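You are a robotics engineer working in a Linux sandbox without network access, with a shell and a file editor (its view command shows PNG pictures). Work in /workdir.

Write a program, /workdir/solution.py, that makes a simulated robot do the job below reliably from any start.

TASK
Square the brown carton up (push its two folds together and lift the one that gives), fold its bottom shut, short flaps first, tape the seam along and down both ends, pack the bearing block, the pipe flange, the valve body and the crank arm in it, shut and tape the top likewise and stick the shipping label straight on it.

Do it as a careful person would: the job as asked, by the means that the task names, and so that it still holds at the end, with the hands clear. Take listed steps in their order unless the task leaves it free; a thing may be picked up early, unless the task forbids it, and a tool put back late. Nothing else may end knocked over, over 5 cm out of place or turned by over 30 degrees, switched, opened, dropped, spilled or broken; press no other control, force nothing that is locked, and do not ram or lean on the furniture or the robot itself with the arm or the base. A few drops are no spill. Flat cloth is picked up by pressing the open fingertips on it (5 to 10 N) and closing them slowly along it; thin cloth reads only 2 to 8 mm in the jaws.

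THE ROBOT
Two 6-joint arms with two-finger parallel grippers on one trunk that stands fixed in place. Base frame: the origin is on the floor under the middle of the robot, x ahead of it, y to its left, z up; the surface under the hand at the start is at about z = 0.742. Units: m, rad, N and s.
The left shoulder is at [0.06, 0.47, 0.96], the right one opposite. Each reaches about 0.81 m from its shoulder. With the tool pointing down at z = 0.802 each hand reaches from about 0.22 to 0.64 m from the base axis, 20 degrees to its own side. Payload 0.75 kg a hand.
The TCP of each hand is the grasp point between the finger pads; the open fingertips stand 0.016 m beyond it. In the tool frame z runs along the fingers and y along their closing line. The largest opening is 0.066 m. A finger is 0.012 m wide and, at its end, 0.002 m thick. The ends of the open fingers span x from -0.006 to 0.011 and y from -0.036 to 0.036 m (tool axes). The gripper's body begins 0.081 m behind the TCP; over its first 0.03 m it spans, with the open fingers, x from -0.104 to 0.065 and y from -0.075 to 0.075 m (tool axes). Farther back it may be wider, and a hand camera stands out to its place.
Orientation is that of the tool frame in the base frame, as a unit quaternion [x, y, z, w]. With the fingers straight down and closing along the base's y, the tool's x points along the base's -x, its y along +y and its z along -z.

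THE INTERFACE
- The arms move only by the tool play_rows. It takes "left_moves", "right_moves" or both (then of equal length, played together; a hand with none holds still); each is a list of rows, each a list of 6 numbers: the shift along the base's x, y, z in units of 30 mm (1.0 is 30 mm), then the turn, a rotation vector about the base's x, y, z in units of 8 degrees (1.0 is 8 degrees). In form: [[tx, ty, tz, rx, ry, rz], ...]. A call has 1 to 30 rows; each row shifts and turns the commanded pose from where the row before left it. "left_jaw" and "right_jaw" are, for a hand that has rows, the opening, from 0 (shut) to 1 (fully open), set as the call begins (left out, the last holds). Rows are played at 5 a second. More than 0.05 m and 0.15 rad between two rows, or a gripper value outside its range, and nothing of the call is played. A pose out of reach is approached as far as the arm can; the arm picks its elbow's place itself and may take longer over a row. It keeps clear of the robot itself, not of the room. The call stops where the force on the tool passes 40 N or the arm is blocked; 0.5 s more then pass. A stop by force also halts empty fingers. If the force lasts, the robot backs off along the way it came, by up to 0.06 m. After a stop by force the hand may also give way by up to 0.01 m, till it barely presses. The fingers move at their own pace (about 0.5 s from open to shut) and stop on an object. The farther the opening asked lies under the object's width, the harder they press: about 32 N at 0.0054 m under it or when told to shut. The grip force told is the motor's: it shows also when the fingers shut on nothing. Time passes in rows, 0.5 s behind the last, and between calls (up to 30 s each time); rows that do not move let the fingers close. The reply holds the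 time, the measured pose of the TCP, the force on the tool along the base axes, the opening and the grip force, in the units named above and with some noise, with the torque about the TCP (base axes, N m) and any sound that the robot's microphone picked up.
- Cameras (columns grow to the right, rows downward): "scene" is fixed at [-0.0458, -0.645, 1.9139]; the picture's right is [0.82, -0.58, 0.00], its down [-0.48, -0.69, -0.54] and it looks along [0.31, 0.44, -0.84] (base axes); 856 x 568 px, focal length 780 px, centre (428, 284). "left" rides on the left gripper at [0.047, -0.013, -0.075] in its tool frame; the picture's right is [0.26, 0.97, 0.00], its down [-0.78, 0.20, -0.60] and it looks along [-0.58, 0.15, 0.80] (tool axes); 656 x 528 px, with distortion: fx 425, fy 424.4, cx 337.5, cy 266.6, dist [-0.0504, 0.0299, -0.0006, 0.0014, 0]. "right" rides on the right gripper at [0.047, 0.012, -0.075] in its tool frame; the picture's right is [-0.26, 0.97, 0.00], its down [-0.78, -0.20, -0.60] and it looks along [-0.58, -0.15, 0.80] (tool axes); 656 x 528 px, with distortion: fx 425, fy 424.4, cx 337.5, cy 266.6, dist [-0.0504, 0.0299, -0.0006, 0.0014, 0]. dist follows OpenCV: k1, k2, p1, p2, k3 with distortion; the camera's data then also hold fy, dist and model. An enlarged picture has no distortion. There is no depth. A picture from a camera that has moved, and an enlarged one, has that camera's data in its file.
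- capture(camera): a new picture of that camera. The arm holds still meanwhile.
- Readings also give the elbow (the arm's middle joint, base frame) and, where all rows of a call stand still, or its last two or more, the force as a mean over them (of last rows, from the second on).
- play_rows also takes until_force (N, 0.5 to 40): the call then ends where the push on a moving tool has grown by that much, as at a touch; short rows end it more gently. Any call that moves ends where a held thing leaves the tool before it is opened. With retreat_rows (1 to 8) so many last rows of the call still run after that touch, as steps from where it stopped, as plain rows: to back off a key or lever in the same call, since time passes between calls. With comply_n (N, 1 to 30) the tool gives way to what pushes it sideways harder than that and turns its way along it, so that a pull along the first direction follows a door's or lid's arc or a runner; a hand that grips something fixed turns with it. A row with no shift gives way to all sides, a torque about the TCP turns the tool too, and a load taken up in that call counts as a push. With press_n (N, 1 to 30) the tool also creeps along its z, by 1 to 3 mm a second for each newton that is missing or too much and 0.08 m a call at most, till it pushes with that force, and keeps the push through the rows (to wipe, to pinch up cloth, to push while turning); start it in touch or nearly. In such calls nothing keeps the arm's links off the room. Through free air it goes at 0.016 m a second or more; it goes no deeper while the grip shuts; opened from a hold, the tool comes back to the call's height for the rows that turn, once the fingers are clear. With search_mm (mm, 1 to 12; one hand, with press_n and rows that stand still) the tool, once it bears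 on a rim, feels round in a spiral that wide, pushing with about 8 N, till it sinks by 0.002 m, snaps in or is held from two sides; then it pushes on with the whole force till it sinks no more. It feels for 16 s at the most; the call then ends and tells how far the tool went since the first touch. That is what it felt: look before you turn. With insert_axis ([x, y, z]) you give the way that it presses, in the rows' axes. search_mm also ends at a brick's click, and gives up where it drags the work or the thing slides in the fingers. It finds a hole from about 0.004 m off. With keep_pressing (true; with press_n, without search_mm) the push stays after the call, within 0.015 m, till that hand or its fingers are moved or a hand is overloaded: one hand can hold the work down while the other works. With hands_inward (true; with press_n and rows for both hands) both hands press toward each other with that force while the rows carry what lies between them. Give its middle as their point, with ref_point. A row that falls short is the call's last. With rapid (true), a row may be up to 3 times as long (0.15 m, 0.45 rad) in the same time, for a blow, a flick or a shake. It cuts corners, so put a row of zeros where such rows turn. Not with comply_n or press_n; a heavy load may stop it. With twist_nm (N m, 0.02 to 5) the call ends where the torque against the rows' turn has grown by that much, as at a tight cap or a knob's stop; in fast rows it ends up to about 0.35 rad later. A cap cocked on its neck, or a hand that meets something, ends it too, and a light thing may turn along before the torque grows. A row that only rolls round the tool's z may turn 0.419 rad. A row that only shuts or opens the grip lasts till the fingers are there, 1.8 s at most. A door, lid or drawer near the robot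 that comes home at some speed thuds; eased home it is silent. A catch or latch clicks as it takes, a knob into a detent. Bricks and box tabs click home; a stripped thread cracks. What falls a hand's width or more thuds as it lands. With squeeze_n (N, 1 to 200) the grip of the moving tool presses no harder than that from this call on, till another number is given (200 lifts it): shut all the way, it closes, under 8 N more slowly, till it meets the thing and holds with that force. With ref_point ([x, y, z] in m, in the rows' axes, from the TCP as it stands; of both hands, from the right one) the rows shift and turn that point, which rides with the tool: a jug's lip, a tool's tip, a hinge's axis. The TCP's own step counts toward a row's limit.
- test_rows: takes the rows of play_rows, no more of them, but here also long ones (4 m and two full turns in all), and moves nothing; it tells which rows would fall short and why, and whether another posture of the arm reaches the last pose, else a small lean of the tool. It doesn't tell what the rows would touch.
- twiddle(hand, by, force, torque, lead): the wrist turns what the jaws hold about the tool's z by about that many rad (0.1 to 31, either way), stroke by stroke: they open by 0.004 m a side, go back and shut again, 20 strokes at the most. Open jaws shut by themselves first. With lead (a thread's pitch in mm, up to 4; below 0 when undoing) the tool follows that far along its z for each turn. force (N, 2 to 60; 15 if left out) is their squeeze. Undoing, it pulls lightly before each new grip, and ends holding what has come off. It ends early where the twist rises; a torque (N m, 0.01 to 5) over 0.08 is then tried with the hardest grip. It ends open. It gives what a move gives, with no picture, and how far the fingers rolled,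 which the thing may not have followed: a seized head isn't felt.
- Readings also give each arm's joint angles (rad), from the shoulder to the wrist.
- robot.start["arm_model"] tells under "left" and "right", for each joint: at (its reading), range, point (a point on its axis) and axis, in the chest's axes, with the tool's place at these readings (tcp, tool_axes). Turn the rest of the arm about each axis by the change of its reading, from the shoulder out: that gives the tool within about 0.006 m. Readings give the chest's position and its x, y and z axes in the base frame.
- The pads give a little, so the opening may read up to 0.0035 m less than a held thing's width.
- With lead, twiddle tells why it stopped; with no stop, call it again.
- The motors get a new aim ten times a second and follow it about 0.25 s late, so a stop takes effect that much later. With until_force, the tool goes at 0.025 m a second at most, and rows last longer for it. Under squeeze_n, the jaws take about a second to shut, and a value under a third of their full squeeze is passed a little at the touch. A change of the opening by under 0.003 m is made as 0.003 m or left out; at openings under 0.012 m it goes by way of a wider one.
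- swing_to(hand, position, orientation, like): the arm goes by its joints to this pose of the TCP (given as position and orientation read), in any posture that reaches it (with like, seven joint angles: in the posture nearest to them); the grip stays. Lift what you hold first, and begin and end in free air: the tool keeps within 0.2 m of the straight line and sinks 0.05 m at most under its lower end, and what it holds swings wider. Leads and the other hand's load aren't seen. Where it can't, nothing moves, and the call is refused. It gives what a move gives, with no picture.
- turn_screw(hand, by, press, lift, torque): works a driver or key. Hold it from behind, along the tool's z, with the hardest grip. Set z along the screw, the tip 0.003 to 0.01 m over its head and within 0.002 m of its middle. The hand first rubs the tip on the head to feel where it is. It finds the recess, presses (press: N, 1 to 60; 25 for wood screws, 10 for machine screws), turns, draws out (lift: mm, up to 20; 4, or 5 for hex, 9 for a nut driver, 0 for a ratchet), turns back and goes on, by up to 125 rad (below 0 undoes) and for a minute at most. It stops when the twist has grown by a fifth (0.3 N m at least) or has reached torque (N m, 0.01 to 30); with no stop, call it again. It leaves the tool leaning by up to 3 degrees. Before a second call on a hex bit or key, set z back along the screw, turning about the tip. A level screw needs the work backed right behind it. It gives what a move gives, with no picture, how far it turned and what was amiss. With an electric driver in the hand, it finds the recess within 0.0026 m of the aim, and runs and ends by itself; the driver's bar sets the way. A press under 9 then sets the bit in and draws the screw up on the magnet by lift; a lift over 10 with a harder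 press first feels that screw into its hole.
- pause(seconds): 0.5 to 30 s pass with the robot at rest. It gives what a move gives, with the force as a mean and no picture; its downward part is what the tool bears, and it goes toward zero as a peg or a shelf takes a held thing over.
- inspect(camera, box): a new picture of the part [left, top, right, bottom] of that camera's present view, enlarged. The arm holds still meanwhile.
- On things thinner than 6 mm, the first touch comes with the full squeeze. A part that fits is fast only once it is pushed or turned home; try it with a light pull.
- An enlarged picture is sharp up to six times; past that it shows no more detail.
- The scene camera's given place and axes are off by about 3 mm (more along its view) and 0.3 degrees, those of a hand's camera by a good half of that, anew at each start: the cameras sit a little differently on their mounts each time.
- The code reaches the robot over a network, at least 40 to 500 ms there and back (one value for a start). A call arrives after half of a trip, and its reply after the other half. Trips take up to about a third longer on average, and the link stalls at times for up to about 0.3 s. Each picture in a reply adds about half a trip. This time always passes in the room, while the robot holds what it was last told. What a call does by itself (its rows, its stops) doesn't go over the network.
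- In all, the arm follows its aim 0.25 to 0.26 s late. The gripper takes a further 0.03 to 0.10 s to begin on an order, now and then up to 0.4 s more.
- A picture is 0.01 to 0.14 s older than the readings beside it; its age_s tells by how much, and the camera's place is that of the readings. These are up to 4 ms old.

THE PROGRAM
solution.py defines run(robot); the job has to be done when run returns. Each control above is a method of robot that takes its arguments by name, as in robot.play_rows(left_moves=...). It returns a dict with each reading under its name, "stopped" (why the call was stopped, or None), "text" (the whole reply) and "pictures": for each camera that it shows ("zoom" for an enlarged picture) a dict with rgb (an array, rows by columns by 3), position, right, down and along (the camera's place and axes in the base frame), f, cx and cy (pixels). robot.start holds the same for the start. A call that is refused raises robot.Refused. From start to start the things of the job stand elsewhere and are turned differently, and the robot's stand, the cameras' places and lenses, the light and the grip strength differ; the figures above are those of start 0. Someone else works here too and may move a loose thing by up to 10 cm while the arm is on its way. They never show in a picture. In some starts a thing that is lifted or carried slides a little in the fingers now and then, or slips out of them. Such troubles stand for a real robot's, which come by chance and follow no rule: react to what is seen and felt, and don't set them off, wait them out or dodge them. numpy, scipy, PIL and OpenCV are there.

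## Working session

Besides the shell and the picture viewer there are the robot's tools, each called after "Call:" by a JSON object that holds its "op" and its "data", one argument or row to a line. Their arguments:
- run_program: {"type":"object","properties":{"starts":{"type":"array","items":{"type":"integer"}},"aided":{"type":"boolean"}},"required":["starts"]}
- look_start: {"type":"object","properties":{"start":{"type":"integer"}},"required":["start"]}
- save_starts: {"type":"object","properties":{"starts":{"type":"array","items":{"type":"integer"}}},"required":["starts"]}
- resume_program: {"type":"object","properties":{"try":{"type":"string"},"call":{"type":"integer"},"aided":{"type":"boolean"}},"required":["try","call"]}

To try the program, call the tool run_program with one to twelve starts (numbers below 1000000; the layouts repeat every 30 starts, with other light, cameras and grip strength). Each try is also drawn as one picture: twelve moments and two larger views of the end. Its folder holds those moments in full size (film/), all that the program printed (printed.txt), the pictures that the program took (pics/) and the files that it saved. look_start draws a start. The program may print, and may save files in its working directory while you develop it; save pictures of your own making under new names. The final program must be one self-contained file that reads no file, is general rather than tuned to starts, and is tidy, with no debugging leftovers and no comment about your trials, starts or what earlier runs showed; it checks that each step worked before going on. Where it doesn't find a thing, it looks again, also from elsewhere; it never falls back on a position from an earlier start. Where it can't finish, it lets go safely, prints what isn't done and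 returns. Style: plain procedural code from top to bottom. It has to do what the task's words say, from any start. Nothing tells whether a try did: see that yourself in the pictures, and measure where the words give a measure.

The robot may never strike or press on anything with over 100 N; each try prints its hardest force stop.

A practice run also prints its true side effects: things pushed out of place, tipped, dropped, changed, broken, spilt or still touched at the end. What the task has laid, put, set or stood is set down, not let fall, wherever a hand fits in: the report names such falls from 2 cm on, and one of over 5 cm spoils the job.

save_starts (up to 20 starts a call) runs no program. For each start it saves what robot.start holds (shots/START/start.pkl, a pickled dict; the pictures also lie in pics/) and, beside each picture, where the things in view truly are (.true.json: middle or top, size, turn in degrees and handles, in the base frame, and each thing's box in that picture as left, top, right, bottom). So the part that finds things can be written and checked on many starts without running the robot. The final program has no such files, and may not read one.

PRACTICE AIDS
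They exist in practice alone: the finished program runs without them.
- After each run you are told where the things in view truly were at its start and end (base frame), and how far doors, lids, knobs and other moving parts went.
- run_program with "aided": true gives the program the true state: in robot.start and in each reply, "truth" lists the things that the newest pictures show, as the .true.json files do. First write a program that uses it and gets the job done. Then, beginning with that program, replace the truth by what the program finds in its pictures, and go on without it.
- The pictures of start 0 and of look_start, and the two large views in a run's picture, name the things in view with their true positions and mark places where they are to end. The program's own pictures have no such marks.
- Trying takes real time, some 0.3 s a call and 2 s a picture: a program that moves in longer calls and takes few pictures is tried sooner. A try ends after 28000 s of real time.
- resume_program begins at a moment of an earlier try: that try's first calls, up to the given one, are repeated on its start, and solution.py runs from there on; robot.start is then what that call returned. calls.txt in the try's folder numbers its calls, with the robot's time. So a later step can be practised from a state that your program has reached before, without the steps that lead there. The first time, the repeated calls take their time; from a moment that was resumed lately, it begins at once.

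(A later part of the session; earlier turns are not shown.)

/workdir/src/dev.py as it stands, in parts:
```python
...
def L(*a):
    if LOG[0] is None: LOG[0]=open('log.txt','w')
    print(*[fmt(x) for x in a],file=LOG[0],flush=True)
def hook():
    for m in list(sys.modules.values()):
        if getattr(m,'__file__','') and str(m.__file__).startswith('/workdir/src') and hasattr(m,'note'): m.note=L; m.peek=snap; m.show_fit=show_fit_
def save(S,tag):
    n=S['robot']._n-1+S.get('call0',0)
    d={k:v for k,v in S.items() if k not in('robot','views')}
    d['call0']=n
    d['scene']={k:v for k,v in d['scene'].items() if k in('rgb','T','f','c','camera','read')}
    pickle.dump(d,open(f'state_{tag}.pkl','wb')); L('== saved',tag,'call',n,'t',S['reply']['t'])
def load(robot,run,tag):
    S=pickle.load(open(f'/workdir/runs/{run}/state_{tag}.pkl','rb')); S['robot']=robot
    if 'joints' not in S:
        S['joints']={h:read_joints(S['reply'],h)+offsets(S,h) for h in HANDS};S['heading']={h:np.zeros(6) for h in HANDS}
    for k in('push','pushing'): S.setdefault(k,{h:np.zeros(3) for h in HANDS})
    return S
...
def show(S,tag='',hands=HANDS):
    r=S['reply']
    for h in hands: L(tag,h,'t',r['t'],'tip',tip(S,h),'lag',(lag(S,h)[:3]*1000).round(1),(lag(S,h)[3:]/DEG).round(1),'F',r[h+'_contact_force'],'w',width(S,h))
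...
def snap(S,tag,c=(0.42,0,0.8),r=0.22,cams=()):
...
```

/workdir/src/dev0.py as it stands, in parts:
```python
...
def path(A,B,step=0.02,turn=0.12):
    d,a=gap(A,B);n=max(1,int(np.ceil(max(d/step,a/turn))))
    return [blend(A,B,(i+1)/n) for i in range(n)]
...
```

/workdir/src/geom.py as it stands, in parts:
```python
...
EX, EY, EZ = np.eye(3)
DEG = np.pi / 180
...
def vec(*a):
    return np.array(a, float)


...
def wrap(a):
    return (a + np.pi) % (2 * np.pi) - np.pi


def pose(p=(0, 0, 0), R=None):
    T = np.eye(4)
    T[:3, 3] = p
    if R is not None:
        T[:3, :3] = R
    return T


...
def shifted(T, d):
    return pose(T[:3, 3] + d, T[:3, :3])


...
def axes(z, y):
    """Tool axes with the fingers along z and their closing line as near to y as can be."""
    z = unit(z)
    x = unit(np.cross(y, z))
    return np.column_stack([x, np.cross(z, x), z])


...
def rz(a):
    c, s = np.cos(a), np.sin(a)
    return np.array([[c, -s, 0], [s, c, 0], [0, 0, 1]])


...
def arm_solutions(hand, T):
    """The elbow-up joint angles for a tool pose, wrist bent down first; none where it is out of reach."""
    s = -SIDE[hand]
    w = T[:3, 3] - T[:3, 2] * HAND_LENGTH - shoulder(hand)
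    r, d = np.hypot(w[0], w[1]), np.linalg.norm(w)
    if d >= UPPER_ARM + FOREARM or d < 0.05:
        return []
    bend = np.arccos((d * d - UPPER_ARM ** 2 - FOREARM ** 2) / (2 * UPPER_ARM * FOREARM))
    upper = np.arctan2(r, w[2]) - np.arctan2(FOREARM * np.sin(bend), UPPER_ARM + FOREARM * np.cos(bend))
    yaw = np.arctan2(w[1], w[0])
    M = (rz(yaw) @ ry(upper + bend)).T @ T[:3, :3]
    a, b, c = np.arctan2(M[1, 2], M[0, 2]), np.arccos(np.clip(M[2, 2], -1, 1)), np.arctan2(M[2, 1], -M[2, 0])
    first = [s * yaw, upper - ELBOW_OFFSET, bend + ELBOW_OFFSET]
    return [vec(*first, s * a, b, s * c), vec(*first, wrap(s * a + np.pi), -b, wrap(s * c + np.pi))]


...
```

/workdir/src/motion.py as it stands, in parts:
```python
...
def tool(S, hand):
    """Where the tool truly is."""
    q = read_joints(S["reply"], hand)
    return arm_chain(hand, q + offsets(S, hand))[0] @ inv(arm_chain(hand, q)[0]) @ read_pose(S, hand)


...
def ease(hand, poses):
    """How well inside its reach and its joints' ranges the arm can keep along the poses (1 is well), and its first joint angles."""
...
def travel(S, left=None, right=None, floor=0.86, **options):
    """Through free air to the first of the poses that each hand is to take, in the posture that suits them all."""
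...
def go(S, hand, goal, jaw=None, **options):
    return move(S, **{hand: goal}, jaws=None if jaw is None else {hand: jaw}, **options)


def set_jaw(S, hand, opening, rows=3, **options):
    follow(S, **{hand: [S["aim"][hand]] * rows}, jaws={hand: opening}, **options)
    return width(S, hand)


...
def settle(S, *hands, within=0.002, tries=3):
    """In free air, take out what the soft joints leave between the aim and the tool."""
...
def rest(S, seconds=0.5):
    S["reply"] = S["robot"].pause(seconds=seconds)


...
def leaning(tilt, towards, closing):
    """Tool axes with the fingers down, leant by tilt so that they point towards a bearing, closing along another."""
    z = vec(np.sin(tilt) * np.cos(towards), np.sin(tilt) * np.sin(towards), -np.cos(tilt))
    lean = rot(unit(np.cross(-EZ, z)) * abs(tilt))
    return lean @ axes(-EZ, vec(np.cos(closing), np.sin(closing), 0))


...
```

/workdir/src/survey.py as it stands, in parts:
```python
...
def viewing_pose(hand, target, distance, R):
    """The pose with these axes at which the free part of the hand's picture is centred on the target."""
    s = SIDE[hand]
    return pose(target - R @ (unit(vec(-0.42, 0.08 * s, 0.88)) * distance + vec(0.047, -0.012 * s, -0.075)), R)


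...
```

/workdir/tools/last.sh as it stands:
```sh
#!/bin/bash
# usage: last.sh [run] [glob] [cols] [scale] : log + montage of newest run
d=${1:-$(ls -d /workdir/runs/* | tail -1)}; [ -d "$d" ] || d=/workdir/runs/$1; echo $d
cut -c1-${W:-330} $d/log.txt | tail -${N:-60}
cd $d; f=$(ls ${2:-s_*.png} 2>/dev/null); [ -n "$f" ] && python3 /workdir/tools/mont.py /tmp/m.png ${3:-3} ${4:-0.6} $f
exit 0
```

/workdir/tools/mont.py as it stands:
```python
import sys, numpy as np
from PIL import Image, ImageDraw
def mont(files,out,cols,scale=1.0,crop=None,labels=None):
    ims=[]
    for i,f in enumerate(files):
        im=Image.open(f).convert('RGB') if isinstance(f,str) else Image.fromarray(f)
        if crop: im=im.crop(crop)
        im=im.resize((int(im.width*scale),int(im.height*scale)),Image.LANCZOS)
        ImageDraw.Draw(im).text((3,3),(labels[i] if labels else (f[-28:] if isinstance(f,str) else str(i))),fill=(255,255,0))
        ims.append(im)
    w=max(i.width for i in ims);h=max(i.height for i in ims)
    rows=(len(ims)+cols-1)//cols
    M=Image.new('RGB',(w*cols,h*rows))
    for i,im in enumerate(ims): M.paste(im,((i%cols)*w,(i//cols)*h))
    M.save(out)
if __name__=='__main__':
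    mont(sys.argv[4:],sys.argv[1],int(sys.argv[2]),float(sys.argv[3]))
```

```bash
cd /workdir; tools/last.sh "" "s_*.png" 4 0.45
```

```text
/workdir/runs/029_start8
carton fit [0.4759, -0.0642] 14.3002 85.9845 [] 0.92
stand right 0.7368
in carton [0.474, -0.056, 0.744] -76.0 0 fbf=1.3 kw=94.2 lw=85.8 rw=85.8
width 0.0024
up carton [0.472, -0.056, 0.786] -76.0 1 fbf=1.2 kw=94 lw=86 rw=86
half carton [0.314, -0.053, 0.875] -110.0 46 fbf=1.2 kw=94.3 lw=85.7 rw=85.7
width 0.0024
over carton [0.418, 0.026, 0.874] 150.0 89 fbf=1.2 kw=94.3 lw=85.7 rw=85.7
down [-0.0009, -0.0011, -0.0025, -0.0046, -0.0012, -0.0014] [0.0009, 0.0011, 0.0045]
down carton [0.419, 0.028, 0.87] 150.0 90 fbf=1.2 kw=94.3 lw=85.7 rw=85.7
free carton [0.419, 0.029, 0.868] 150.0 90 fbf=1.2 kw=94.3 lw=85.7 rw=85.7
carton fit [0.3796, -0.0369] 59.9441 85.883 [] 0.8893
end carton [0.419, 0.029, 0.868] 150.0 90 fbf=1.2 kw=94.3 lw=85.7 rw=85.7
== saved up call 121 t 180.9
```

View /tmp/m.png

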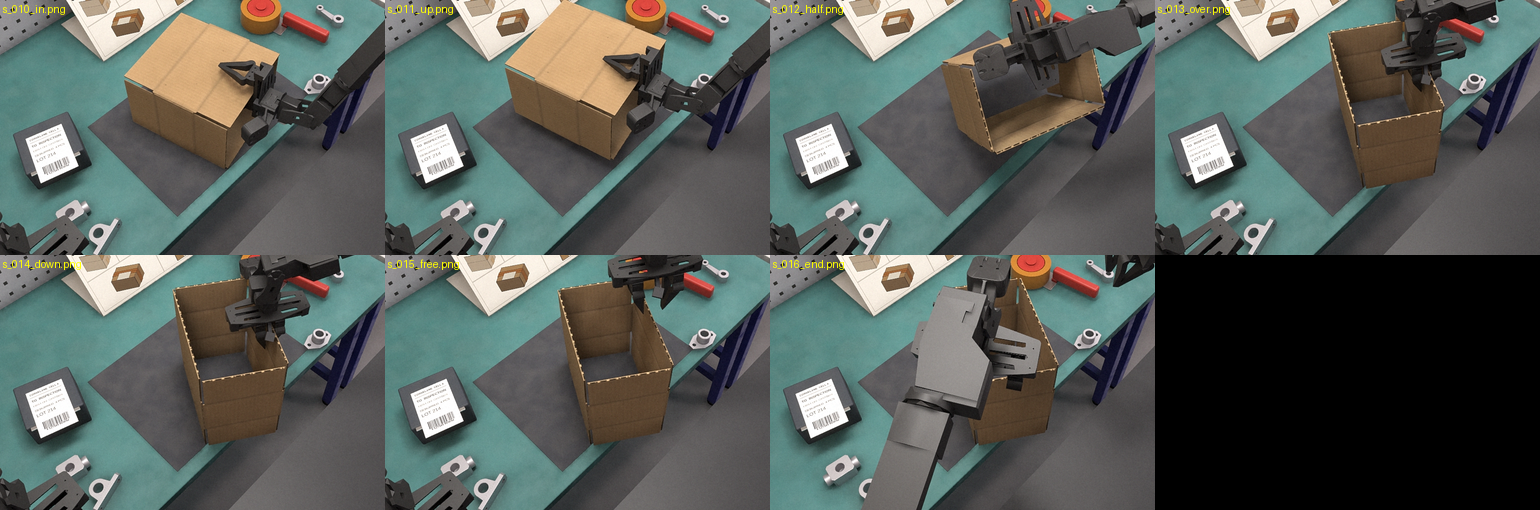

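```bash
cd /workdir
cat > solution.py <<'EOF'
import sys; sys.path[:0]=['/workdir/src','/workdir/tools']
from carton import *
from dev import *
import time
hook()
def run(robot):
    S=load(robot,'008_start8','cal')
    go(S,'right',pose((0.42,-0.36,0.95),axes(-EZ,EY)))
    rest(S)
    r=robot.capture(camera='right');cv2.imwrite('s_000_gun.png',r['pictures']['right']['rgb'][...,::-1])
    for t in r['truth']:
        if 'carton' not in t['name']: L(t)
    g=[t for t in r['truth'] if 'gun' in t['name'] or 'tape' in t['name']][0]
    c=g['centre'];G=pose((c[0],c[1],0),rz(g['yaw']*DEG))
    S['G']=G
    T=G@pose((-0.055,-0.018,0.764),axes(-EZ,EY))
    go(S,'right',shifted(T,0.06*EZ));settle(S,'right')
    snap(S,'above',c=(0.5,-0.35,0.8),r=0.15,cams=['right'])
    save(S,'above')
EOF
```

```text
(no output)
```

Call:
{"op": "resume_program", "data": {
  "try": "008_start8",
  "call": 41,
  "aided": true
}}

```text
start 8: the program ran to its end; ended at 56 s after 7 calls; force stops 0; side effects: none; picture: runs/030_start8/film.png
truly, at the start (base frame, m): brown carton middle [0.447, 0.015, 0.744], turned -75.0 degrees; bearing block middle [0.4, 0.297, 0.754], turned 110.0 degrees; brown carton inside top [0.404, 0.003, 0.82], turned -75.0 degrees; pipe flange middle [0.323, -0.298, 0.757], turned 79.0 degrees; valve body middle [0.474, 0.313, 0.757], turned -98.0 degrees; crank arm middle [0.445, -0.506, 0.752], turned -4.0 degrees; shipping label middle [0.586, 0.265, 0.815], turned -107.0 degrees; brown carton back bottom flap middle [0.4, -0.153, 0.753], turned to 0.0 degrees (shut 90.0, open 0.0); brown carton front bottom flap middle [0.361, -0.008, 0.744], turned to 0.0 degrees (shut 90.0, open 0.0); brown carton left wall middle [0.438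, 0.049, 0.75], turned to 2.0 degrees (shut 90.0, open 0.0); brown carton left bottom flap middle [0.356, 0.027, 0.75], turned to 0.0 degrees (shut 90.0, open 0.0); brown carton back wall middle [0.485, -0.13, 0.753], turned to 178.0 degrees (shut 90.0, open 0.0); brown carton left top flap middle [0.52, 0.07, 0.75], turned to 0.0 degrees (shut 90.0, open 0.0); label feeder middle [0.611, 0.258, 0.777], turned -107.0 degrees; brown carton front top flap middle [0.533, 0.037, 0.744], turned to 0.0 degrees (shut 90.0, open 0.0); brown carton back top flap middle [0.571, -0.107, 0.753], turned to 0.0 degrees (shut 90.0, open 0.0)
truly, at the end (base frame, m): brown carton middle [0.447, 0.015, 0.744], turned -75.0 degrees; bearing block middle [0.4, 0.297, 0.754], turned 110.0 degrees; brown carton inside top [0.404, 0.003, 0.82], turned -75.0 degrees; pipe flange middle [0.323, -0.298, 0.757], turned 79.0 degrees; valve body middle [0.474, 0.313, 0.757], turned -98.0 degrees; crank arm middle [0.445, -0.506, 0.752], turned -4.0 degrees; shipping label middle [0.586, 0.265, 0.815], turned -107.0 degrees; red tape gun middle [0.541, -0.382, 0.769], turned 8.0 degrees; brown carton back bottom flap middle [0.4, -0.153, 0.753], turned to 0.0 degrees (shut 90.0, open 0.0); brown carton back wall middle [0.485, -0.13, 0.753], turned to 178.0 degrees (shut 90.0, open 0.0); brown carton back top flap middle [0.571, -0.107, 0.753], turned to 0.0 degrees (shut 90.0, open 0.0); brown carton front bottom flap middle [0.361, -0.008, 0.744], turned to 0.0 degrees (shut 90.0, open 0.0); leaflet middle [0.863, -0.191, 0.873], turned -90.0 degrees; rust guard tin middle [0.895, -0.53, 0.775], turned -84.0 degrees; label feeder middle [0.611, 0.258, 0.777], turned -107.0 degrees
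truly, parts that move: brown carton back bottom flap turns from 90 (shut) to 0 (open) degrees: 0 at the start, 0 to 0 on the way, 0 at the end; brown carton front bottom flap turns from 90 (shut) to 0 (open) degrees: 0 at the start, 0 to 0 on the way, 0 at the end; brown carton left wall turns from 90 (shut) to 0 (open) degrees: 2 at the start, 2 to 2 on the way, 2 at the end; brown carton left bottom flap turns from 90 (shut) to 0 (open) degrees: 0 at the start, 0 to 0 on the way, 0 at the end; brown carton back wall turns from 90 (shut) to 0 (open) degrees: 178 at the start, 178 to 178 on the way, 178 at the end; brown carton left top flap turns from 90 (shut) to 0 (open) degrees: 0 at the start, 0 to 0 on the way, 0 at the end; brown carton front top flap turns from 90 (shut) to 0 (open) degrees: 0 at the start, 0 to 0 on the way, 0 at the end; brown carton back top flap turns from 90 (shut) to 0 (open) degrees: 0 at the start, 0 to 0 on the way, 0 at the end
```

```bash
cd /workdir; W=600 tools/last.sh "" "s_*.png" 3 0.75
```

```text
/workdir/runs/030_start8
{'name': 'bearing block', 'centre': [0.4, 0.297, 0.754], 'size': [0.084, 0.028, 0.041], 'yaw': 110.0, 'tilt': 92, 'foot_top_z': [0.739, 0.768]}
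{'name': 'pipe flange', 'centre': [0.323, -0.298, 0.757], 'size': [0.076, 0.044, 0.032], 'yaw': 79.0, 'tilt': 2, 'foot_top_z': [0.74, 0.774]}
{'name': 'valve body', 'centre': [0.474, 0.313, 0.757], 'size': [0.072, 0.036, 0.034], 'yaw': -98.0, 'tilt': 0, 'foot_top_z': [0.74, 0.774]}
{'name': 'crank arm', 'centre': [0.445, -0.506, 0.752], 'size': [0.09, 0.029, 0.024], 'yaw': -4.0, 'tilt': 0, 'foot_top_z': [0.74, 0.764]}
{'name': 'shipping label', 'centre': [0.586, 0.265, 0.815], 'size': [0.076, 0.114, 0.0], 'yaw': -107.0, 'tilt': 0, 'foot_top_z': [0.814, 0.816]}
{'name': 'red tape gun', 'centre': [0.541, -0.382, 0.769], 'size': [0.307, 0.125, 0.058], 'yaw': 8.0, 'tilt': 0, 'foot_top_z': [0.74, 0.798], 'handles': [[0.451, -0.413, 0.769]]}
{'name': 'label feeder', 'centre': [0.611, 0.258, 0.777], 'size': [0.12, 0.118, 0.075], 'yaw': -107.0, 'tilt': 0, 'foot_top_z': [0.74, 0.815]}
above carton [0.447, 0.015, 0.744] -75.0 0 kw=178 rw=2
== saved above call 48 t 55.8
```

View /tmp/m.png

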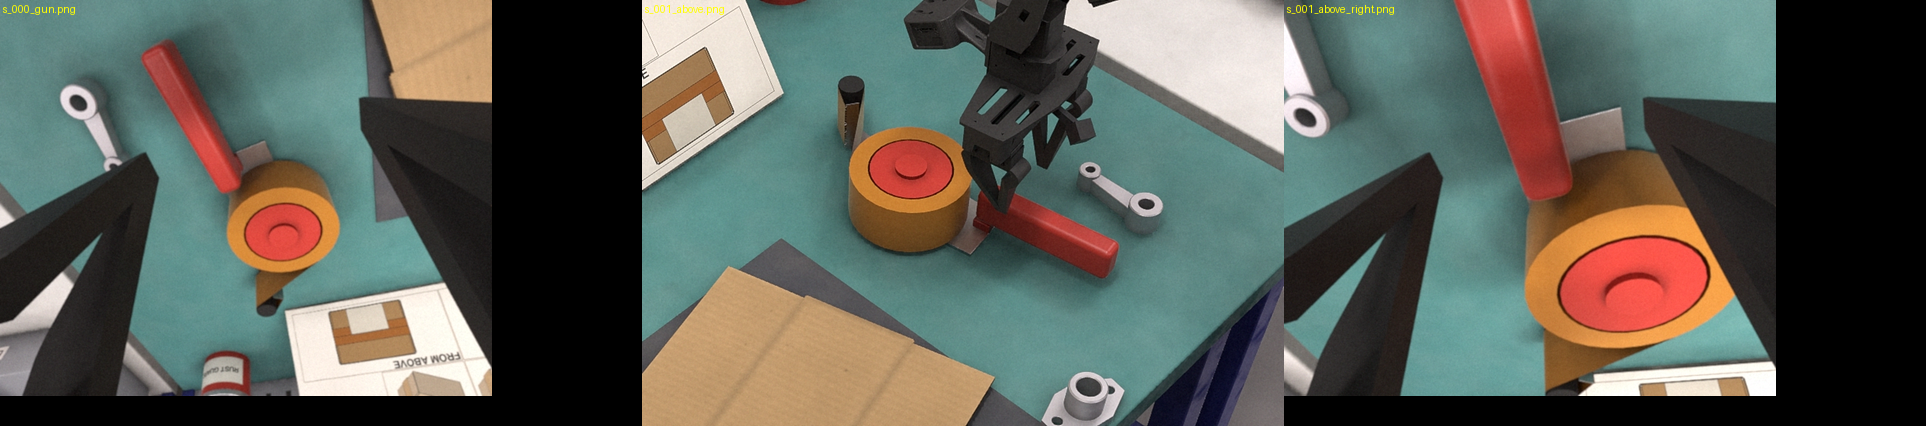

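```bash
cd /workdir; cat > solution.py <<'EOF'
import sys; sys.path[:0]=['/workdir/src','/workdir/tools']
from carton import *
from dev import *
import time
hook()
ROLLER=vec(.1415,-.05,.769)
def gun_pose(p,t,lean):
    R=np.column_stack([-EZ,-t,np.cross(EZ,t)])@rz(-lean)
    return pose(p-R@ROLLER,R)
def look2(S,tag,c,r=0.1,cams=()):
    rr=snap(S,tag,c=c,r=r,cams=cams)
    for t in rr['truth']:
        if 'tape' in t['name']: L('   ',t)
    show(S,tag,['right']);L('   ',S['reply']['text'][-200:].replace('\n','|') if 'sound' in S['reply']['text'] else '', S['reply']['right_torque'])
def run(robot):
    S=load(robot,'030_start8','above')
    G=S['G'];Hd=pose((-0.055,-0.018,0.764),axes(-EZ,EY))
    go(S,'right',G@Hd,step=0.012);settle(S,'right')
    set_jaw(S,'right',0,5)
    Hd=inv(G)@tool(S,'right');L(Hd)
    look2(S,'grip',(0.5,-0.35,0.8),0.15,['right'])
    go(S,'right',shifted(S['aim']['right'],0.12*EZ),step=0.012);rest(S)
    look2(S,'lift',(0.5,-0.35,0.88),0.15,['right'])
    t=vec(np.cos(150*DEG),np.sin(150*DEG),0)
    p=vec(0.50,-0.17,0.752+0.012)
    T=gun_pose(p+0.04*EZ,t,10*DEG)@Hd
    travel(S,right=T);settle(S,'right')
    look2(S,'over',p+0.08*EZ,0.16,['right'])
    S['Hd']=Hd
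    save(S,'over')
    go(S,'right',gun_pose(p+0.005*EZ,t,10*DEG)@Hd,step=0.01)
    S['push']['right']=-5*EZ
    go(S,'right',gun_pose(p,t,10*DEG)@Hd,step=0.002)
    look2(S,'press',p,0.1,['right'])
    for d in (0.03,0.08,0.13):
        go(S,'right',gun_pose(p+d*t,t,10*DEG)@Hd,step=0.006)
        look2(S,'roll',p+0.06*t,0.1,['right'] if d>0.1 else [])
    save(S,'rolled')
EOF
```

```text
(no output)
```

Call:
{"op": "resume_program", "data": {
  "try": "030_start8",
  "call": 48,
  "aided": true
}}

```text
start 8: the program ran to its end; ended at 82 s after 24 calls; force stops 0; side effects: ct gun is still touched; picture: runs/031_start8/film.png
truly, at the start (base frame, m): brown carton middle [0.447, 0.015, 0.744], turned -75.0 degrees; bearing block middle [0.4, 0.297, 0.754], turned 110.0 degrees; brown carton inside top [0.404, 0.003, 0.82], turned -75.0 degrees; pipe flange middle [0.323, -0.298, 0.757], turned 79.0 degrees; valve body middle [0.474, 0.313, 0.757], turned -98.0 degrees; crank arm middle [0.445, -0.506, 0.752], turned -4.0 degrees; shipping label middle [0.586, 0.265, 0.815], turned -107.0 degrees; brown carton back bottom flap middle [0.4, -0.153, 0.753], turned to 0.0 degrees (shut 90.0, open 0.0); brown carton front bottom flap middle [0.361, -0.008, 0.744], turned to 0.0 degrees (shut 90.0, open 0.0); brown carton left wall middle [0.438, 0.049, 0.75], turned to 2.0 degrees (shut 90.0, open 0.0); brown carton left bottom flap middle [0.356, 0.027, 0.75], turned to 0.0 degrees (shut 90.0, open 0.0); brown carton back wall middle [0.485, -0.13, 0.753], turned to 178.0 degrees (shut 90.0, open 0.0); brown carton left top flap middle [0.52, 0.07, 0.75], turned to 0.0 degrees (shut 90.0, open 0.0); label feeder middle [0.611,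 0.258, 0.777], turned -107.0 degrees; brown carton front top flap middle [0.533, 0.037, 0.744], turned to 0.0 degrees (shut 90.0, open 0.0); brown carton back top flap middle [0.571, -0.107, 0.753], turned to 0.0 degrees (shut 90.0, open 0.0)
truly, at the end (base frame, m): brown carton middle [0.436, 0.045, 0.748], turned -75.0 degrees; bearing block middle [0.4, 0.297, 0.754], turned 110.0 degrees; brown carton inside top [0.394, 0.03, 0.824], turned -75.0 degrees; pipe flange middle [0.323, -0.298, 0.757], turned 79.0 degrees; valve body middle [0.474, 0.313, 0.757], turned -98.0 degrees; shipping label middle [0.586, 0.265, 0.815], turned -107.0 degrees; red tape gun middle [0.447, -0.14, 0.896], turned 135.0 degrees; brown carton back wall middle [0.475, -0.1, 0.752], turned to 178.0 degrees (shut 90.0, open 0.0); brown carton back bottom flap middle [0.39, -0.124, 0.751], turned to 0.4 degrees (shut 90.0, open 0.0); brown carton back top flap middle [0.561, -0.077, 0.752], turned to 0.0 degrees (shut 90.0, open 0.0); brown carton front bottom flap middle [0.35, 0.021, 0.747], turned to 0.0 degrees (shut 90.0, open 0.0); brown carton left wall middle [0.427, 0.078, 0.755], turned to 2.0 degrees (shut 90.0, open 0.0); brown carton left bottom flap middle [0.345, 0.056, 0.755], turned to 0.0 degrees (shut 90.0, open 0.0); brown carton front top flap middle [0.522, 0.068, 0.748], turned to 0.0 degrees (shut 90.0, open 0.0); brown carton left top flap middle [0.509, 0.1, 0.755], turned to 0.0 degrees (shut 90.0, open 0.0); leaflet middle [0.863, -0.191, 0.873], turned -90.0 degrees
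truly, parts that move: brown carton back bottom flap turns from 90 (shut) to 0 (open) degrees: 0 at the start, 0 to 0.4 on the way, 0.4 at the end; brown carton front bottom flap turns from 90 (shut) to 0 (open) degrees: 0 at the start, 0 to 0 on the way, 0 at the end; brown carton left wall turns from 90 (shut) to 0 (open) degrees: 2 at the start, 2 to 2 on the way, 2 at the end; brown carton left bottom flap turns from 90 (shut) to 0 (open) degrees: 0 at the start, 0 to 0 on the way, 0 at the end; brown carton back wall turns from 90 (shut) to 0 (open) degrees: 178 at the start, 178 to 178 on the way, 178 at the end; brown carton left top flap turns from 90 (shut) to 0 (open) degrees: 0 at the start, 0 to 0 on the way, 0 at the end; brown carton front top flap turns from 90 (shut) to 0 (open) degrees: 0 at the start, 0 to 0 on the way, 0 at the end; brown carton back top flap turns from 90 (shut) to 0 (open) degrees: 0 at the start, 0 to 0 on the way, 0 at the end
```

```bash
cd /workdir; W=260 tools/last.sh "" "s_*.png" 4 0.55 | grep -v carton
```

```text
/workdir/runs/031_start8
[[-1.0, -0.0075, -0.0019, -0.0554], [-0.0075, 1.0, 0.0029, -0.0187], [0.0018, 0.003, -1.0, 0.7638], [0.0, 0.0, 0.0, 1.0]]
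    {'name': 'red tape gun', 'centre': [0.54, -0.381, 0.769], 'size': [0.307, 0.125, 0.058], 'yaw': 7.0, 'tilt': 0, 'foot_top_z': [0.74, 0.798], 'handles': [[0.45, -0.41, 0.769]]}
grip right t 59.7 tip [0.4848, -0.4088, 0.7478] lag [0.3, 0.8, 0.2] [-0.2, -0.1, -0.4] F [1.8, -0.7, 5.1] w 0.0217
     [-0.34, -0.05, -0.05]
    {'name': 'red tape gun', 'centre': [0.539, -0.38, 0.844], 'size': [0.307, 0.125, 0.058], 'yaw': 8.0, 'tilt': 33, 'foot_top_z': [0.735, 0.954], 'handles': [[0.465, -0.408, 0.896]]}
lift right t 63.8 tip [0.486, -0.4082, 0.8597] lag [-1.3, 0.0, 8.4] [0.3, -1.3, -0.3] F [0.0, -0.6, -10.0] w 0.0217
     [-0.11, 0.17, -0.07]
    {'name': 'red tape gun', 'centre': [0.562, -0.199, 0.929], 'size': [0.307, 0.125, 0.058], 'yaw': 127.0, 'tilt': 94, 'foot_top_z': [0.765, 1.092], 'handles': [[0.557, -0.205, 1.024]]}
over right t 71.2 tip [0.5679, -0.1845, 0.9944] lag [-0.4, -0.0, 1.9] [0.2, -0.1, 0.1] F [11.3, 2.2, -10.4] w 0.0217
     [-0.04, 0.19, -0.11]
== saved over call 61 t 71.2
    {'name': 'red tape gun', 'centre': [0.559, -0.201, 0.893], 'size': [0.307, 0.125, 0.058], 'yaw': 128.0, 'tilt': 94, 'foot_top_z': [0.729, 1.057], 'handles': [[0.556, -0.207, 0.988]]}
press right t 74.2 tip [0.5662, -0.1858, 0.9591] lag [1.5, 1.2, -2.6] [-0.3, -0.4, 0.8] F [0.6, -1.5, 7.4] w 0.0217
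     [0.08, 0.41, 0.05]
    {'name': 'red tape gun', 'centre': [0.535, -0.189, 0.893], 'size': [0.307, 0.125, 0.058], 'yaw': 131.0, 'tilt': 94, 'foot_top_z': [0.729, 1.057], 'handles': [[0.532, -0.194, 0.988]]}
roll right t 76.2 tip [0.5426, -0.1735, 0.9592] lag [-0.8, 3.8, -2.8] [-0.2, -0.8, 1.0] F [9.2, 1.7, -1.1] w 0.0217
     [0.14, 0.45, -0.03]
    {'name': 'red tape gun', 'centre': [0.492, -0.165, 0.894], 'size': [0.307, 0.125, 0.058], 'yaw': 131.0, 'tilt': 93, 'foot_top_z': [0.731, 1.058], 'handles': [[0.489, -0.17, 0.989]]}
roll right t 78.8 tip [0.4994, -0.1497, 0.9603] lag [-0.9, 5.0, -3.9] [-0.1, -0.6, 1.1] F [8.6, 1.9, -1.0] w 0.0217
     [0.15, 0.49, 0.02]
    {'name': 'red tape gun', 'centre': [0.447, -0.14, 0.896], 'size': [0.307, 0.125, 0.058], 'yaw': 135.0, 'tilt': 93, 'foot_top_z': [0.732, 1.059], 'handles': [[0.445, -0.144, 0.991]]}
roll right t 81.4 tip [0.4554, -0.1241, 0.9612] lag [-0.2, 4.5, -4.9] [0.3, -0.5, 0.8] F [7.9, 1.3, -1.8] w 0.0217
     [0.11, 0.47, 0.0]
== saved rolled call 72 t 81.4
```

View /tmp/m.png

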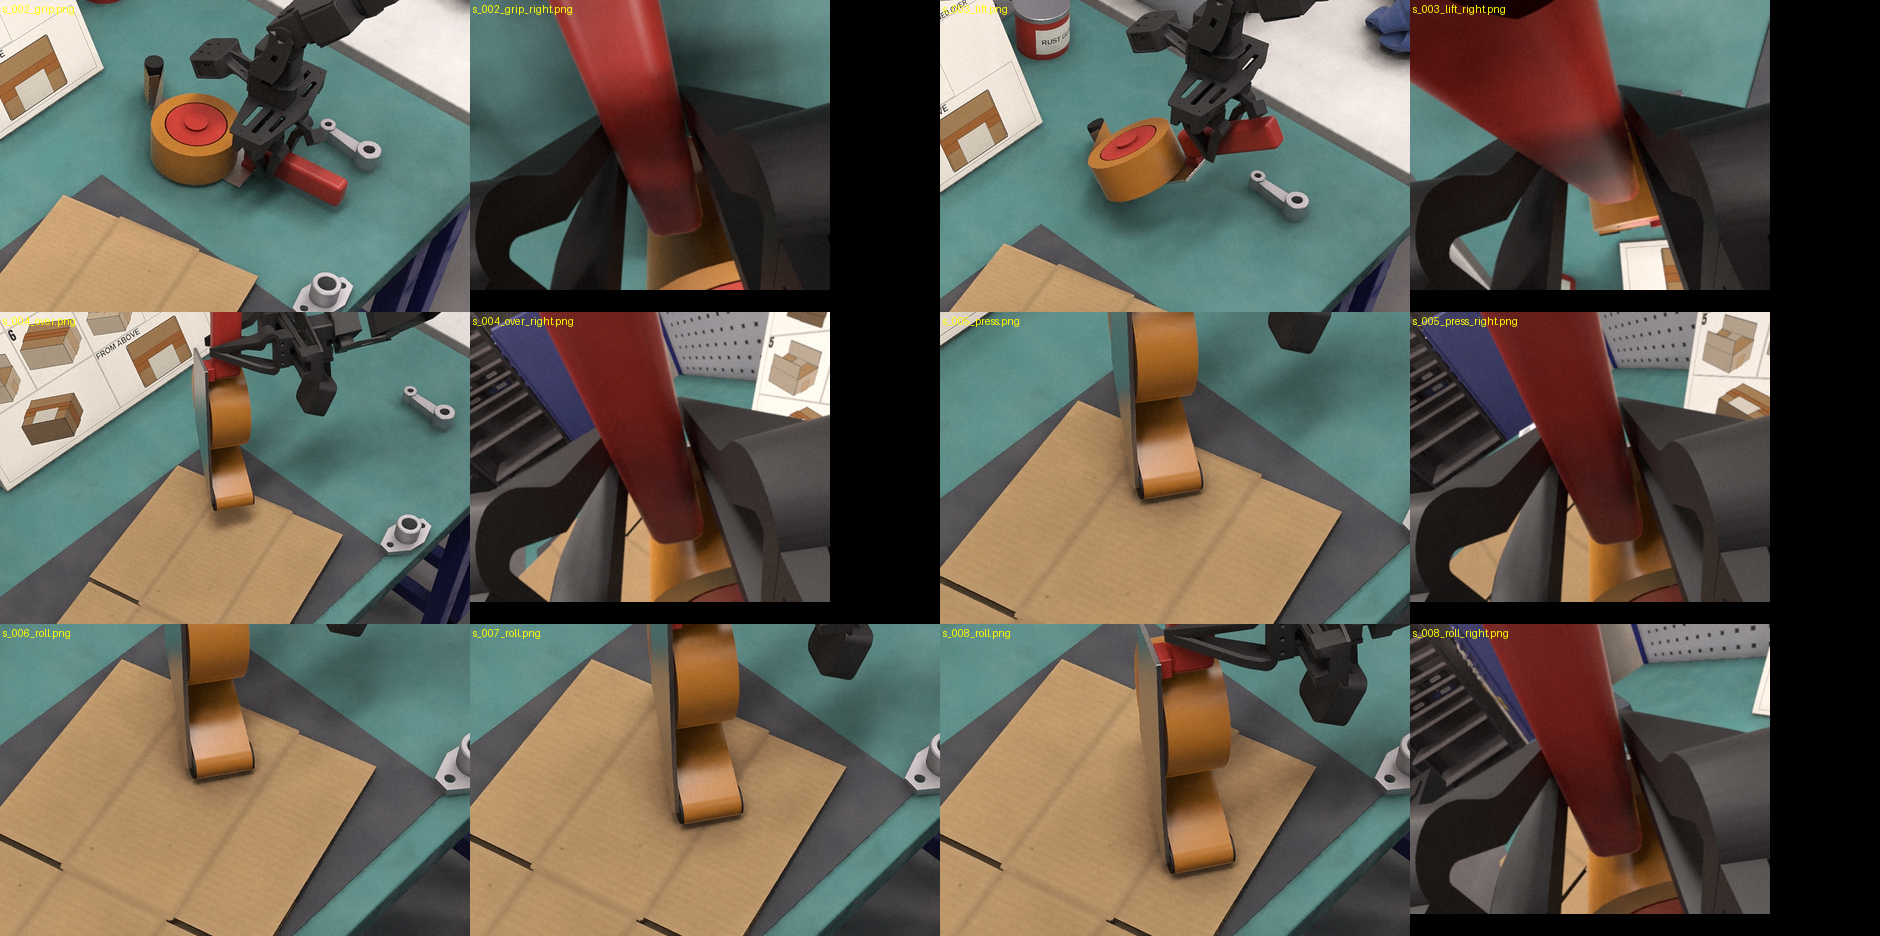

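```bash
cd /workdir; cat > solution.py <<'EOF'
import sys; sys.path[:0]=['/workdir/src','/workdir/tools']
from carton import *
from dev import *
import time
hook()
ROLLER=vec(.1415,-.05,.769)
def gun_pose(p,t,lean):
    R=np.column_stack([-EZ,-t,np.cross(EZ,t)])@rz(-lean)
    return pose(p-R@ROLLER,R)
def run(robot):
    S=load(robot,'031_start8','over');Hd=S['Hd']
    p=vec(0.42,-0.10,0.86)
    for b,lean in ((150,0),(110,0),(60,0),(20,0),(90,-60),(190,0)):
        t=vec(np.cos(b*DEG),np.sin(b*DEG),0)
        q=p if b>80 else vec(0.35,-0.35,0.86) if b>30 else vec(0.45,-0.45,0.86)
        if b==20: continue
        travel(S,right=gun_pose(q,t,lean*DEG)@Hd,floor=1.0);settle(S,'right')
        snap(S,'b%d'%b,c=q+0.04*EZ,r=0.07)
    t=vec(np.cos(190*DEG),np.sin(190*DEG),0)
    for k,(bear,tilt) in enumerate(((-90,60),(-50,60),(-130,55))):
        T=viewing_pose('left',p+0.03*EZ,0.22,leaning(tilt*DEG,bear*DEG,(bear+90)*DEG))
        L(ease('left',[T]))
        travel(S,left=T);rest(S)
        cv2.imwrite(f's_9{k}.png',robot.inspect(camera='left',box=[128,100,528,422])['pictures']['zoom']['rgb'][...,::-1])
EOF
```

```text
(no output)
```

Call:
{"op": "resume_program", "data": {
  "try": "031_start8",
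  "call": 61,
  "aided": true
}}

```text
start 8: the program ran to its end; ended at 127 s after 32 calls; force stops 0; side effects: ct gun is still touched; picture: runs/032_start8/film.png
truly, at the start (base frame, m): brown carton middle [0.447, 0.015, 0.744], turned -75.0 degrees; bearing block middle [0.4, 0.297, 0.754], turned 110.0 degrees; brown carton inside top [0.404, 0.003, 0.82], turned -75.0 degrees; pipe flange middle [0.323, -0.298, 0.757], turned 79.0 degrees; valve body middle [0.474, 0.313, 0.757], turned -98.0 degrees; crank arm middle [0.445, -0.506, 0.752], turned -4.0 degrees; shipping label middle [0.586, 0.265, 0.815], turned -107.0 degrees; brown carton back bottom flap middle [0.4, -0.153, 0.753], turned to 0.0 degrees (shut 90.0, open 0.0); brown carton front bottom flap middle [0.361, -0.008, 0.744], turned to 0.0 degrees (shut 90.0, open 0.0); brown carton left wall middle [0.438, 0.049, 0.75], turned to 2.0 degrees (shut 90.0, open 0.0); brown carton left bottom flap middle [0.356, 0.027, 0.75], turned to 0.0 degrees (shut 90.0, open 0.0); brown carton back wall middle [0.485, -0.13, 0.753], turned to 178.0 degrees (shut 90.0, open 0.0); brown carton left top flap middle [0.52, 0.07, 0.75], turned to 0.0 degrees (shut 90.0, open 0.0); label feeder middle [0.611, 0.258, 0.777], turned -107.0 degrees; brown carton front top flap middle [0.533, 0.037, 0.744], turned to 0.0 degrees (shut 90.0, open 0.0); brown carton back top flap middle [0.571, -0.107, 0.753], turned to 0.0 degrees (shut 90.0, open 0.0)
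truly, at the end (base frame, m): brown carton middle [0.436, 0.045, 0.744], turned -75.0 degrees; bearing block middle [0.4, 0.297, 0.754], turned 110.0 degrees; brown carton inside top [0.393, 0.033, 0.82], turned -75.0 degrees; pipe flange middle [0.323, -0.298, 0.757], turned 79.0 degrees; valve body middle [0.474, 0.313, 0.757], turned -98.0 degrees; crank arm middle [0.445, -0.506, 0.752], turned -4.0 degrees; shipping label middle [0.586, 0.265, 0.815], turned -107.0 degrees; red tape gun middle [0.285, -0.037, 1.246], turned 124.0 degrees; label feeder middle [0.611, 0.258, 0.777], turned -107.0 degrees; brown carton left top flap middle [0.509, 0.101, 0.75], turned to 0.0 degrees (shut 90.0, open 0.0); brown carton front top flap middle [0.522, 0.068, 0.744], turned to 0.0 degrees (shut 90.0, open 0.0); brown carton back bottom flap middle [0.389, -0.123, 0.753], turned to 0.0 degrees (shut 90.0, open 0.0); brown carton front bottom flap middle [0.35, 0.021, 0.744], turned to 0.0 degrees (shut 90.0, open 0.0); brown carton left bottom flap middle [0.345, 0.056, 0.75], turned to 0.0 degrees (shut 90.0, open 0.0)
truly, parts that move: brown carton back bottom flap turns from 90 (shut) to 0 (open) degrees: 0 at the start, 0 to 0 on the way, 0 at the end; brown carton front bottom flap turns from 90 (shut) to 0 (open) degrees: 0 at the start, 0 to 0 on the way, 0 at the end; brown carton left wall turns from 90 (shut) to 0 (open) degrees: 2 at the start, 2 to 2 on the way, 2 at the end; brown carton left bottom flap turns from 90 (shut) to 0 (open) degrees: 0 at the start, 0 to 0 on the way, 0 at the end; brown carton back wall turns from 90 (shut) to 0 (open) degrees: 178 at the start, 178 to 178 on the way, 178 at the end; brown carton left top flap turns from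 90 (shut) to 0 (open) degrees: 0 at the start, 0 to 0 on the way, 0 at the end; brown carton front top flap turns from 90 (shut) to 0 (open) degrees: 0 at the start, 0 to 0 on the way, 0 at the end; brown carton back top flap turns from 90 (shut) to 0 (open) degrees: 0 at the start, 0 to 0 on the way, 0 at the end
```

```bash
cd /workdir; W=260 tools/last.sh "" "s_*.png" 4 0.56 | grep -v carton
```

```text
/workdir/runs/032_start8
posture differs right [69.1876, 11.3584, 97.4551, 46.799, 1.944, -36.067] [72.4995, 51.856, 60.4048, 82.9941, -73.9126, 52.8539]
posture differs right [69.1876, 11.3584, 97.4551, 52.6432, 1.5429, -40.8799] [72.4995, 51.856, 60.4048, 82.9941, -73.9126, 52.8539]
posture differs right [69.1876, 11.3584, 97.4551, 52.7005, 1.5429, -40.8799] [72.4995, 51.856, 60.4048, 82.9941, -73.9126, 52.8539]
posture differs right [69.1876, 11.3584, 97.4551, 52.7005, 1.5429, -40.8799] [72.4995, 51.856, 60.4048, 82.9941, -73.9126, 52.8539]
posture differs right [45.3526, 44.4753, 65.4841, 129.8206, 124.958, -61.9647] [23.4334, 28.6099, 88.8489, 96.4628, 78.0049, 61.42]
posture differs right [45.3526, 44.4753, 63.7079, 128.9039, 124.958, -48.5575] [23.4334, 28.6099, 88.8489, 96.4628, 78.0049, 61.42]
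posture differs right [45.3526, 44.4753, 63.7079, 128.9039, 124.958, -48.3856] [23.4334, 28.6099, 88.8489, 96.4628, 78.0049, 61.42]
posture differs right [45.3526, 44.4753, 63.5933, 128.9039, 124.958, -48.3856] [23.4334, 28.6099, 88.8489, 96.4628, 78.0049, 61.42]
[0.9857, [0.646, 0.528, 1.6817, -1.7009, -0.7717, 1.1657]]
[0.7284, [1.1314, 0.3635, 1.9779, 0.779, -0.3209, -0.6212]]
posture differs left [32.9212, 9.7474, 114.4395, -41.1984, 0.2792, 30.8366] [58.9505, 21.4871, 112.1688, 17.7525, -23.2727, -16.2244]
posture differs left [38.1924, 8.0859, 117.0751, -37.9325, 10.3059, 32.3263] [64.8256, 20.8294, 113.3248, 44.6335, -18.3855, -35.5949]
[-9.8899, None]
```

View /tmp/m.png

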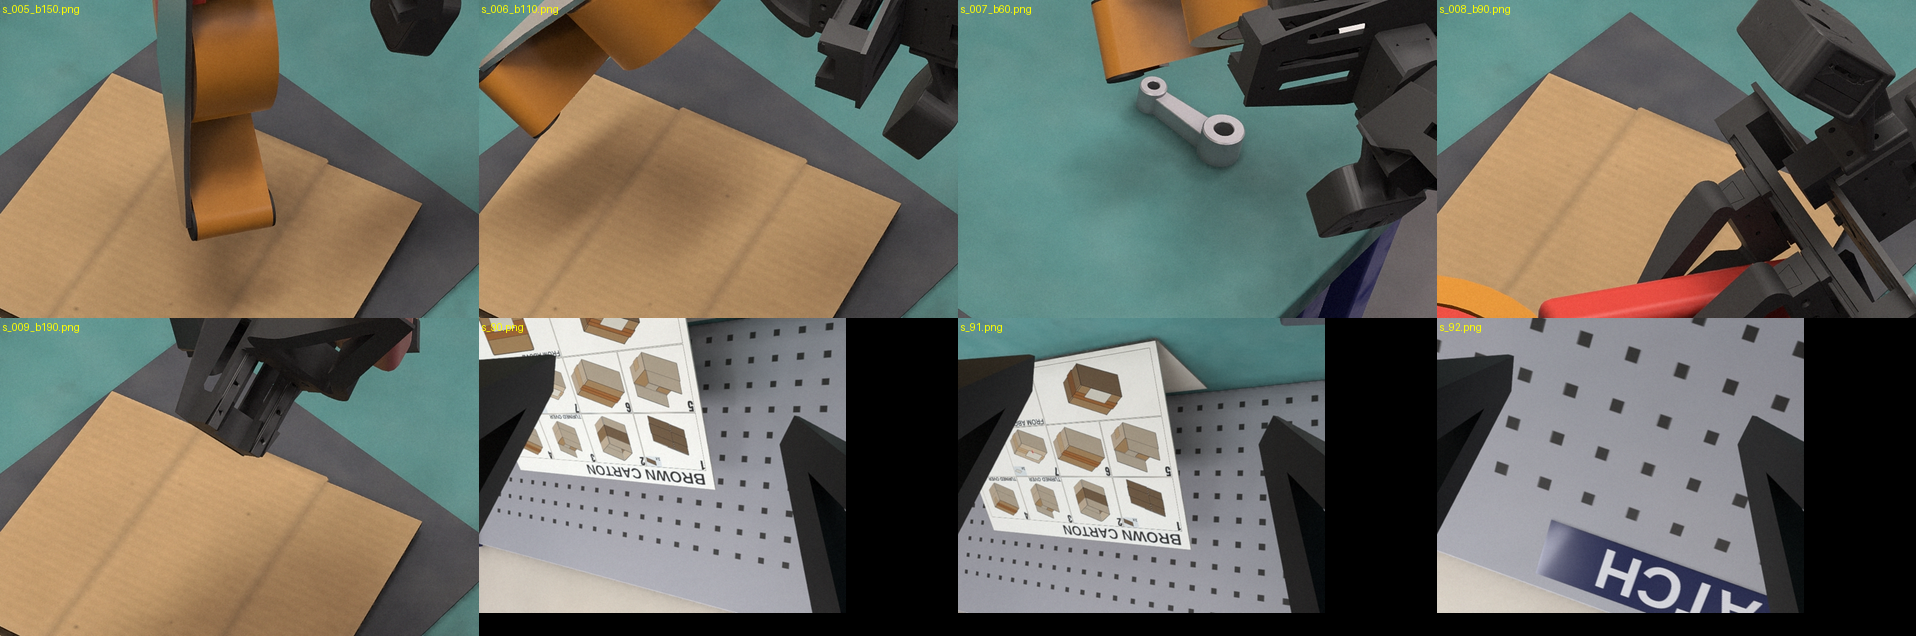

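```bash
cd /workdir
python3 - <<'EOF'
s=open('src/geom.py').read()
s=s.replace("    return [vec(*first, s * a, b, s * c), vec(*first, wrap(s * a + np.pi), -b, wrap(s * c + np.pi))]","    return [vec(*first, s * a, b, s * c)]")
open('src/geom.py','w').write(s)
EOF
cat > solution.py <<'EOF'
import sys; sys.path[:0]=['/workdir/src','/workdir/tools']
from carton import *
from dev import *
import time
hook()
ROLLER=vec(.1415,-.05,.769)
def gun_pose(p,t,lean):
    R=np.column_stack([-EZ,-t,np.cross(EZ,t)])@rz(-lean)
    return pose(p-R@ROLLER,R)
def run(robot):
    S=load(robot,'031_start8','over');Hd=S['Hd']
    for b,q in ((190,(0.40,0.0,0.86)),(130,(0.42,0.0,0.86))):
        q=vec(*q)
        t=vec(np.cos(b*DEG),np.sin(b*DEG),0)
        T=gun_pose(q,t,0)@Hd;L(ease('right',[T]))
        travel(S,right=T,floor=1.0);settle(S,'right')
        snap(S,'b%d'%b,c=q+0.04*EZ,r=0.07)
        for k,(bear,tilt,d) in enumerate(((-90,40,0.2),(-30,45,0.2),(-150,45,0.2))):
            T=viewing_pose('left',q+0.02*EZ,d,leaning(tilt*DEG,bear*DEG,(bear+90)*DEG))
            e=ease('left',[T]);L(e)
            if e[0]<0.2: continue
            travel(S,left=T);rest(S)
            cv2.imwrite(f's_9{b}{k}.png',robot.inspect(camera='left',box=[128,100,528,422])['pictures']['zoom']['rgb'][...,::-1])
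EOF
```

```text
(no output)
```

Call:
{"op": "resume_program", "data": {
  "try": "031_start8",
  "call": 61
}}

```text
start 8: the program ran to its end; ended at 127 s after 23 calls; force stops 0; side effects: ct gun is still touched; picture: runs/033_start8/film.png
truly, at the start (base frame, m): brown carton middle [0.447, 0.015, 0.744], turned -75.0 degrees; bearing block middle [0.4, 0.297, 0.754], turned 110.0 degrees; brown carton inside top [0.404, 0.003, 0.82], turned -75.0 degrees; pipe flange middle [0.323, -0.298, 0.757], turned 79.0 degrees; valve body middle [0.474, 0.313, 0.757], turned -98.0 degrees; crank arm middle [0.445, -0.506, 0.752], turned -4.0 degrees; shipping label middle [0.586, 0.265, 0.815], turned -107.0 degrees; brown carton back bottom flap middle [0.4, -0.153, 0.753], turned to 0.0 degrees (shut 90.0, open 0.0); brown carton front bottom flap middle [0.361, -0.008, 0.744], turned to 0.0 degrees (shut 90.0, open 0.0); brown carton left wall middle [0.438, 0.049, 0.75], turned to 2.0 degrees (shut 90.0, open 0.0); brown carton left bottom flap middle [0.356, 0.027, 0.75], turned to 0.0 degrees (shut 90.0, open 0.0); brown carton back wall middle [0.485, -0.13, 0.753], turned to 178.0 degrees (shut 90.0, open 0.0); brown carton left top flap middle [0.52, 0.07, 0.75], turned to 0.0 degrees (shut 90.0, open 0.0); label feeder middle [0.611, 0.258, 0.777], turned -107.0 degrees; brown carton front top flap middle [0.533, 0.037, 0.744], turned to 0.0 degrees (shut 90.0, open 0.0); brown carton back top flap middle [0.571, -0.107, 0.753], turned to 0.0 degrees (shut 90.0, open 0.0)
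truly, at the end (base frame, m): brown carton middle [0.436, 0.045, 0.744], turned -75.0 degrees; bearing block middle [0.4, 0.297, 0.754], turned 110.0 degrees; pipe flange middle [0.323, -0.298, 0.757], turned 79.0 degrees; valve body middle [0.474, 0.313, 0.757], turned -98.0 degrees; crank arm middle [0.445, -0.506, 0.752], turned -4.0 degrees; shipping label middle [0.586, 0.265, 0.815], turned -107.0 degrees; red tape gun middle [0.475, -0.01, 0.995], turned 39.0 degrees; brown carton left bottom flap middle [0.345, 0.056, 0.75], turned to 0.0 degrees (shut 90.0, open 0.0); brown carton front bottom flap middle [0.35, 0.021, 0.744], turned to 0.0 degrees (shut 90.0, open 0.0); brown carton left wall middle [0.427, 0.079, 0.75], turned to 2.0 degrees (shut 90.0, open 0.0); brown carton back bottom flap middle [0.389, -0.123, 0.753], turned to 0.0 degrees (shut 90.0, open 0.0); brown carton left top flap middle [0.509, 0.101, 0.75], turned to 0.0 degrees (shut 90.0, open 0.0); brown carton front top flap middle [0.522, 0.068, 0.744], turned to 0.0 degrees (shut 90.0, open 0.0); brown carton back wall middle [0.475, -0.1, 0.753], turned to 178.0 degrees (shut 90.0, open 0.0); brown carton back top flap middle [0.561, -0.077, 0.753], turned to 0.0 degrees (shut 90.0, open 0.0); label feeder middle [0.611, 0.258, 0.777], turned -107.0 degrees
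truly, parts that move: brown carton back bottom flap turns from 90 (shut) to 0 (open) degrees: 0 at the start, 0 to 0 on the way, 0 at the end; brown carton front bottom flap turns from 90 (shut) to 0 (open) degrees: 0 at the start, 0 to 0 on the way, 0 at the end; brown carton left wall turns from 90 (shut) to 0 (open) degrees: 2 at the start, 2 to 2 on the way, 2 at the end; brown carton left bottom flap turns from 90 (shut) to 0 (open) degrees: 0 at the start, 0 to 0 on the way, 0 at the end; brown carton back wall turns from 90 (shut) to 0 (open) degrees: 178 at the start, 178 to 178 on the way, 178 at the end; brown carton left top flap turns from 90 (shut) to 0 (open) degrees: 0 at the start, 0 to 0 on the way, 0 at the end; brown carton front top flap turns from 90 (shut) to 0 (open) degrees: 0 at the start, 0 to 0 on the way, 0 at the end; brown carton back top flap turns from 90 (shut) to 0 (open) degrees: 0 at the start, 0 to 0 on the way, 0 at the end
```

```bash
cd /workdir; W=260 tools/last.sh "" "s_*.png" 3 0.7 | grep -v carton
```

```text
/workdir/runs/033_start8
[0.9856, [0.6124, 0.5972, 1.3781, 1.7562, 1.1686, 1.1205]]
[0.9889, [0.6295, 0.3136, 1.7374, 0.8001, 0.81, -1.4281]]
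[0.9874, [1.2236, 0.2343, 1.9391, -1.026, 0.5617, 1.4866]]
[-10.09, None]
[0.5385, [0.9483, 0.3127, 1.8629, -2.7157, 0.6513, -0.3542]]
[0.989, [0.6022, 0.3614, 1.6619, 0.7854, 0.8468, -1.4245]]
[0.9878, [1.1743, 0.2542, 1.9087, -1.0038, 0.5326, 1.4282]]
[-10.4258, None]
```

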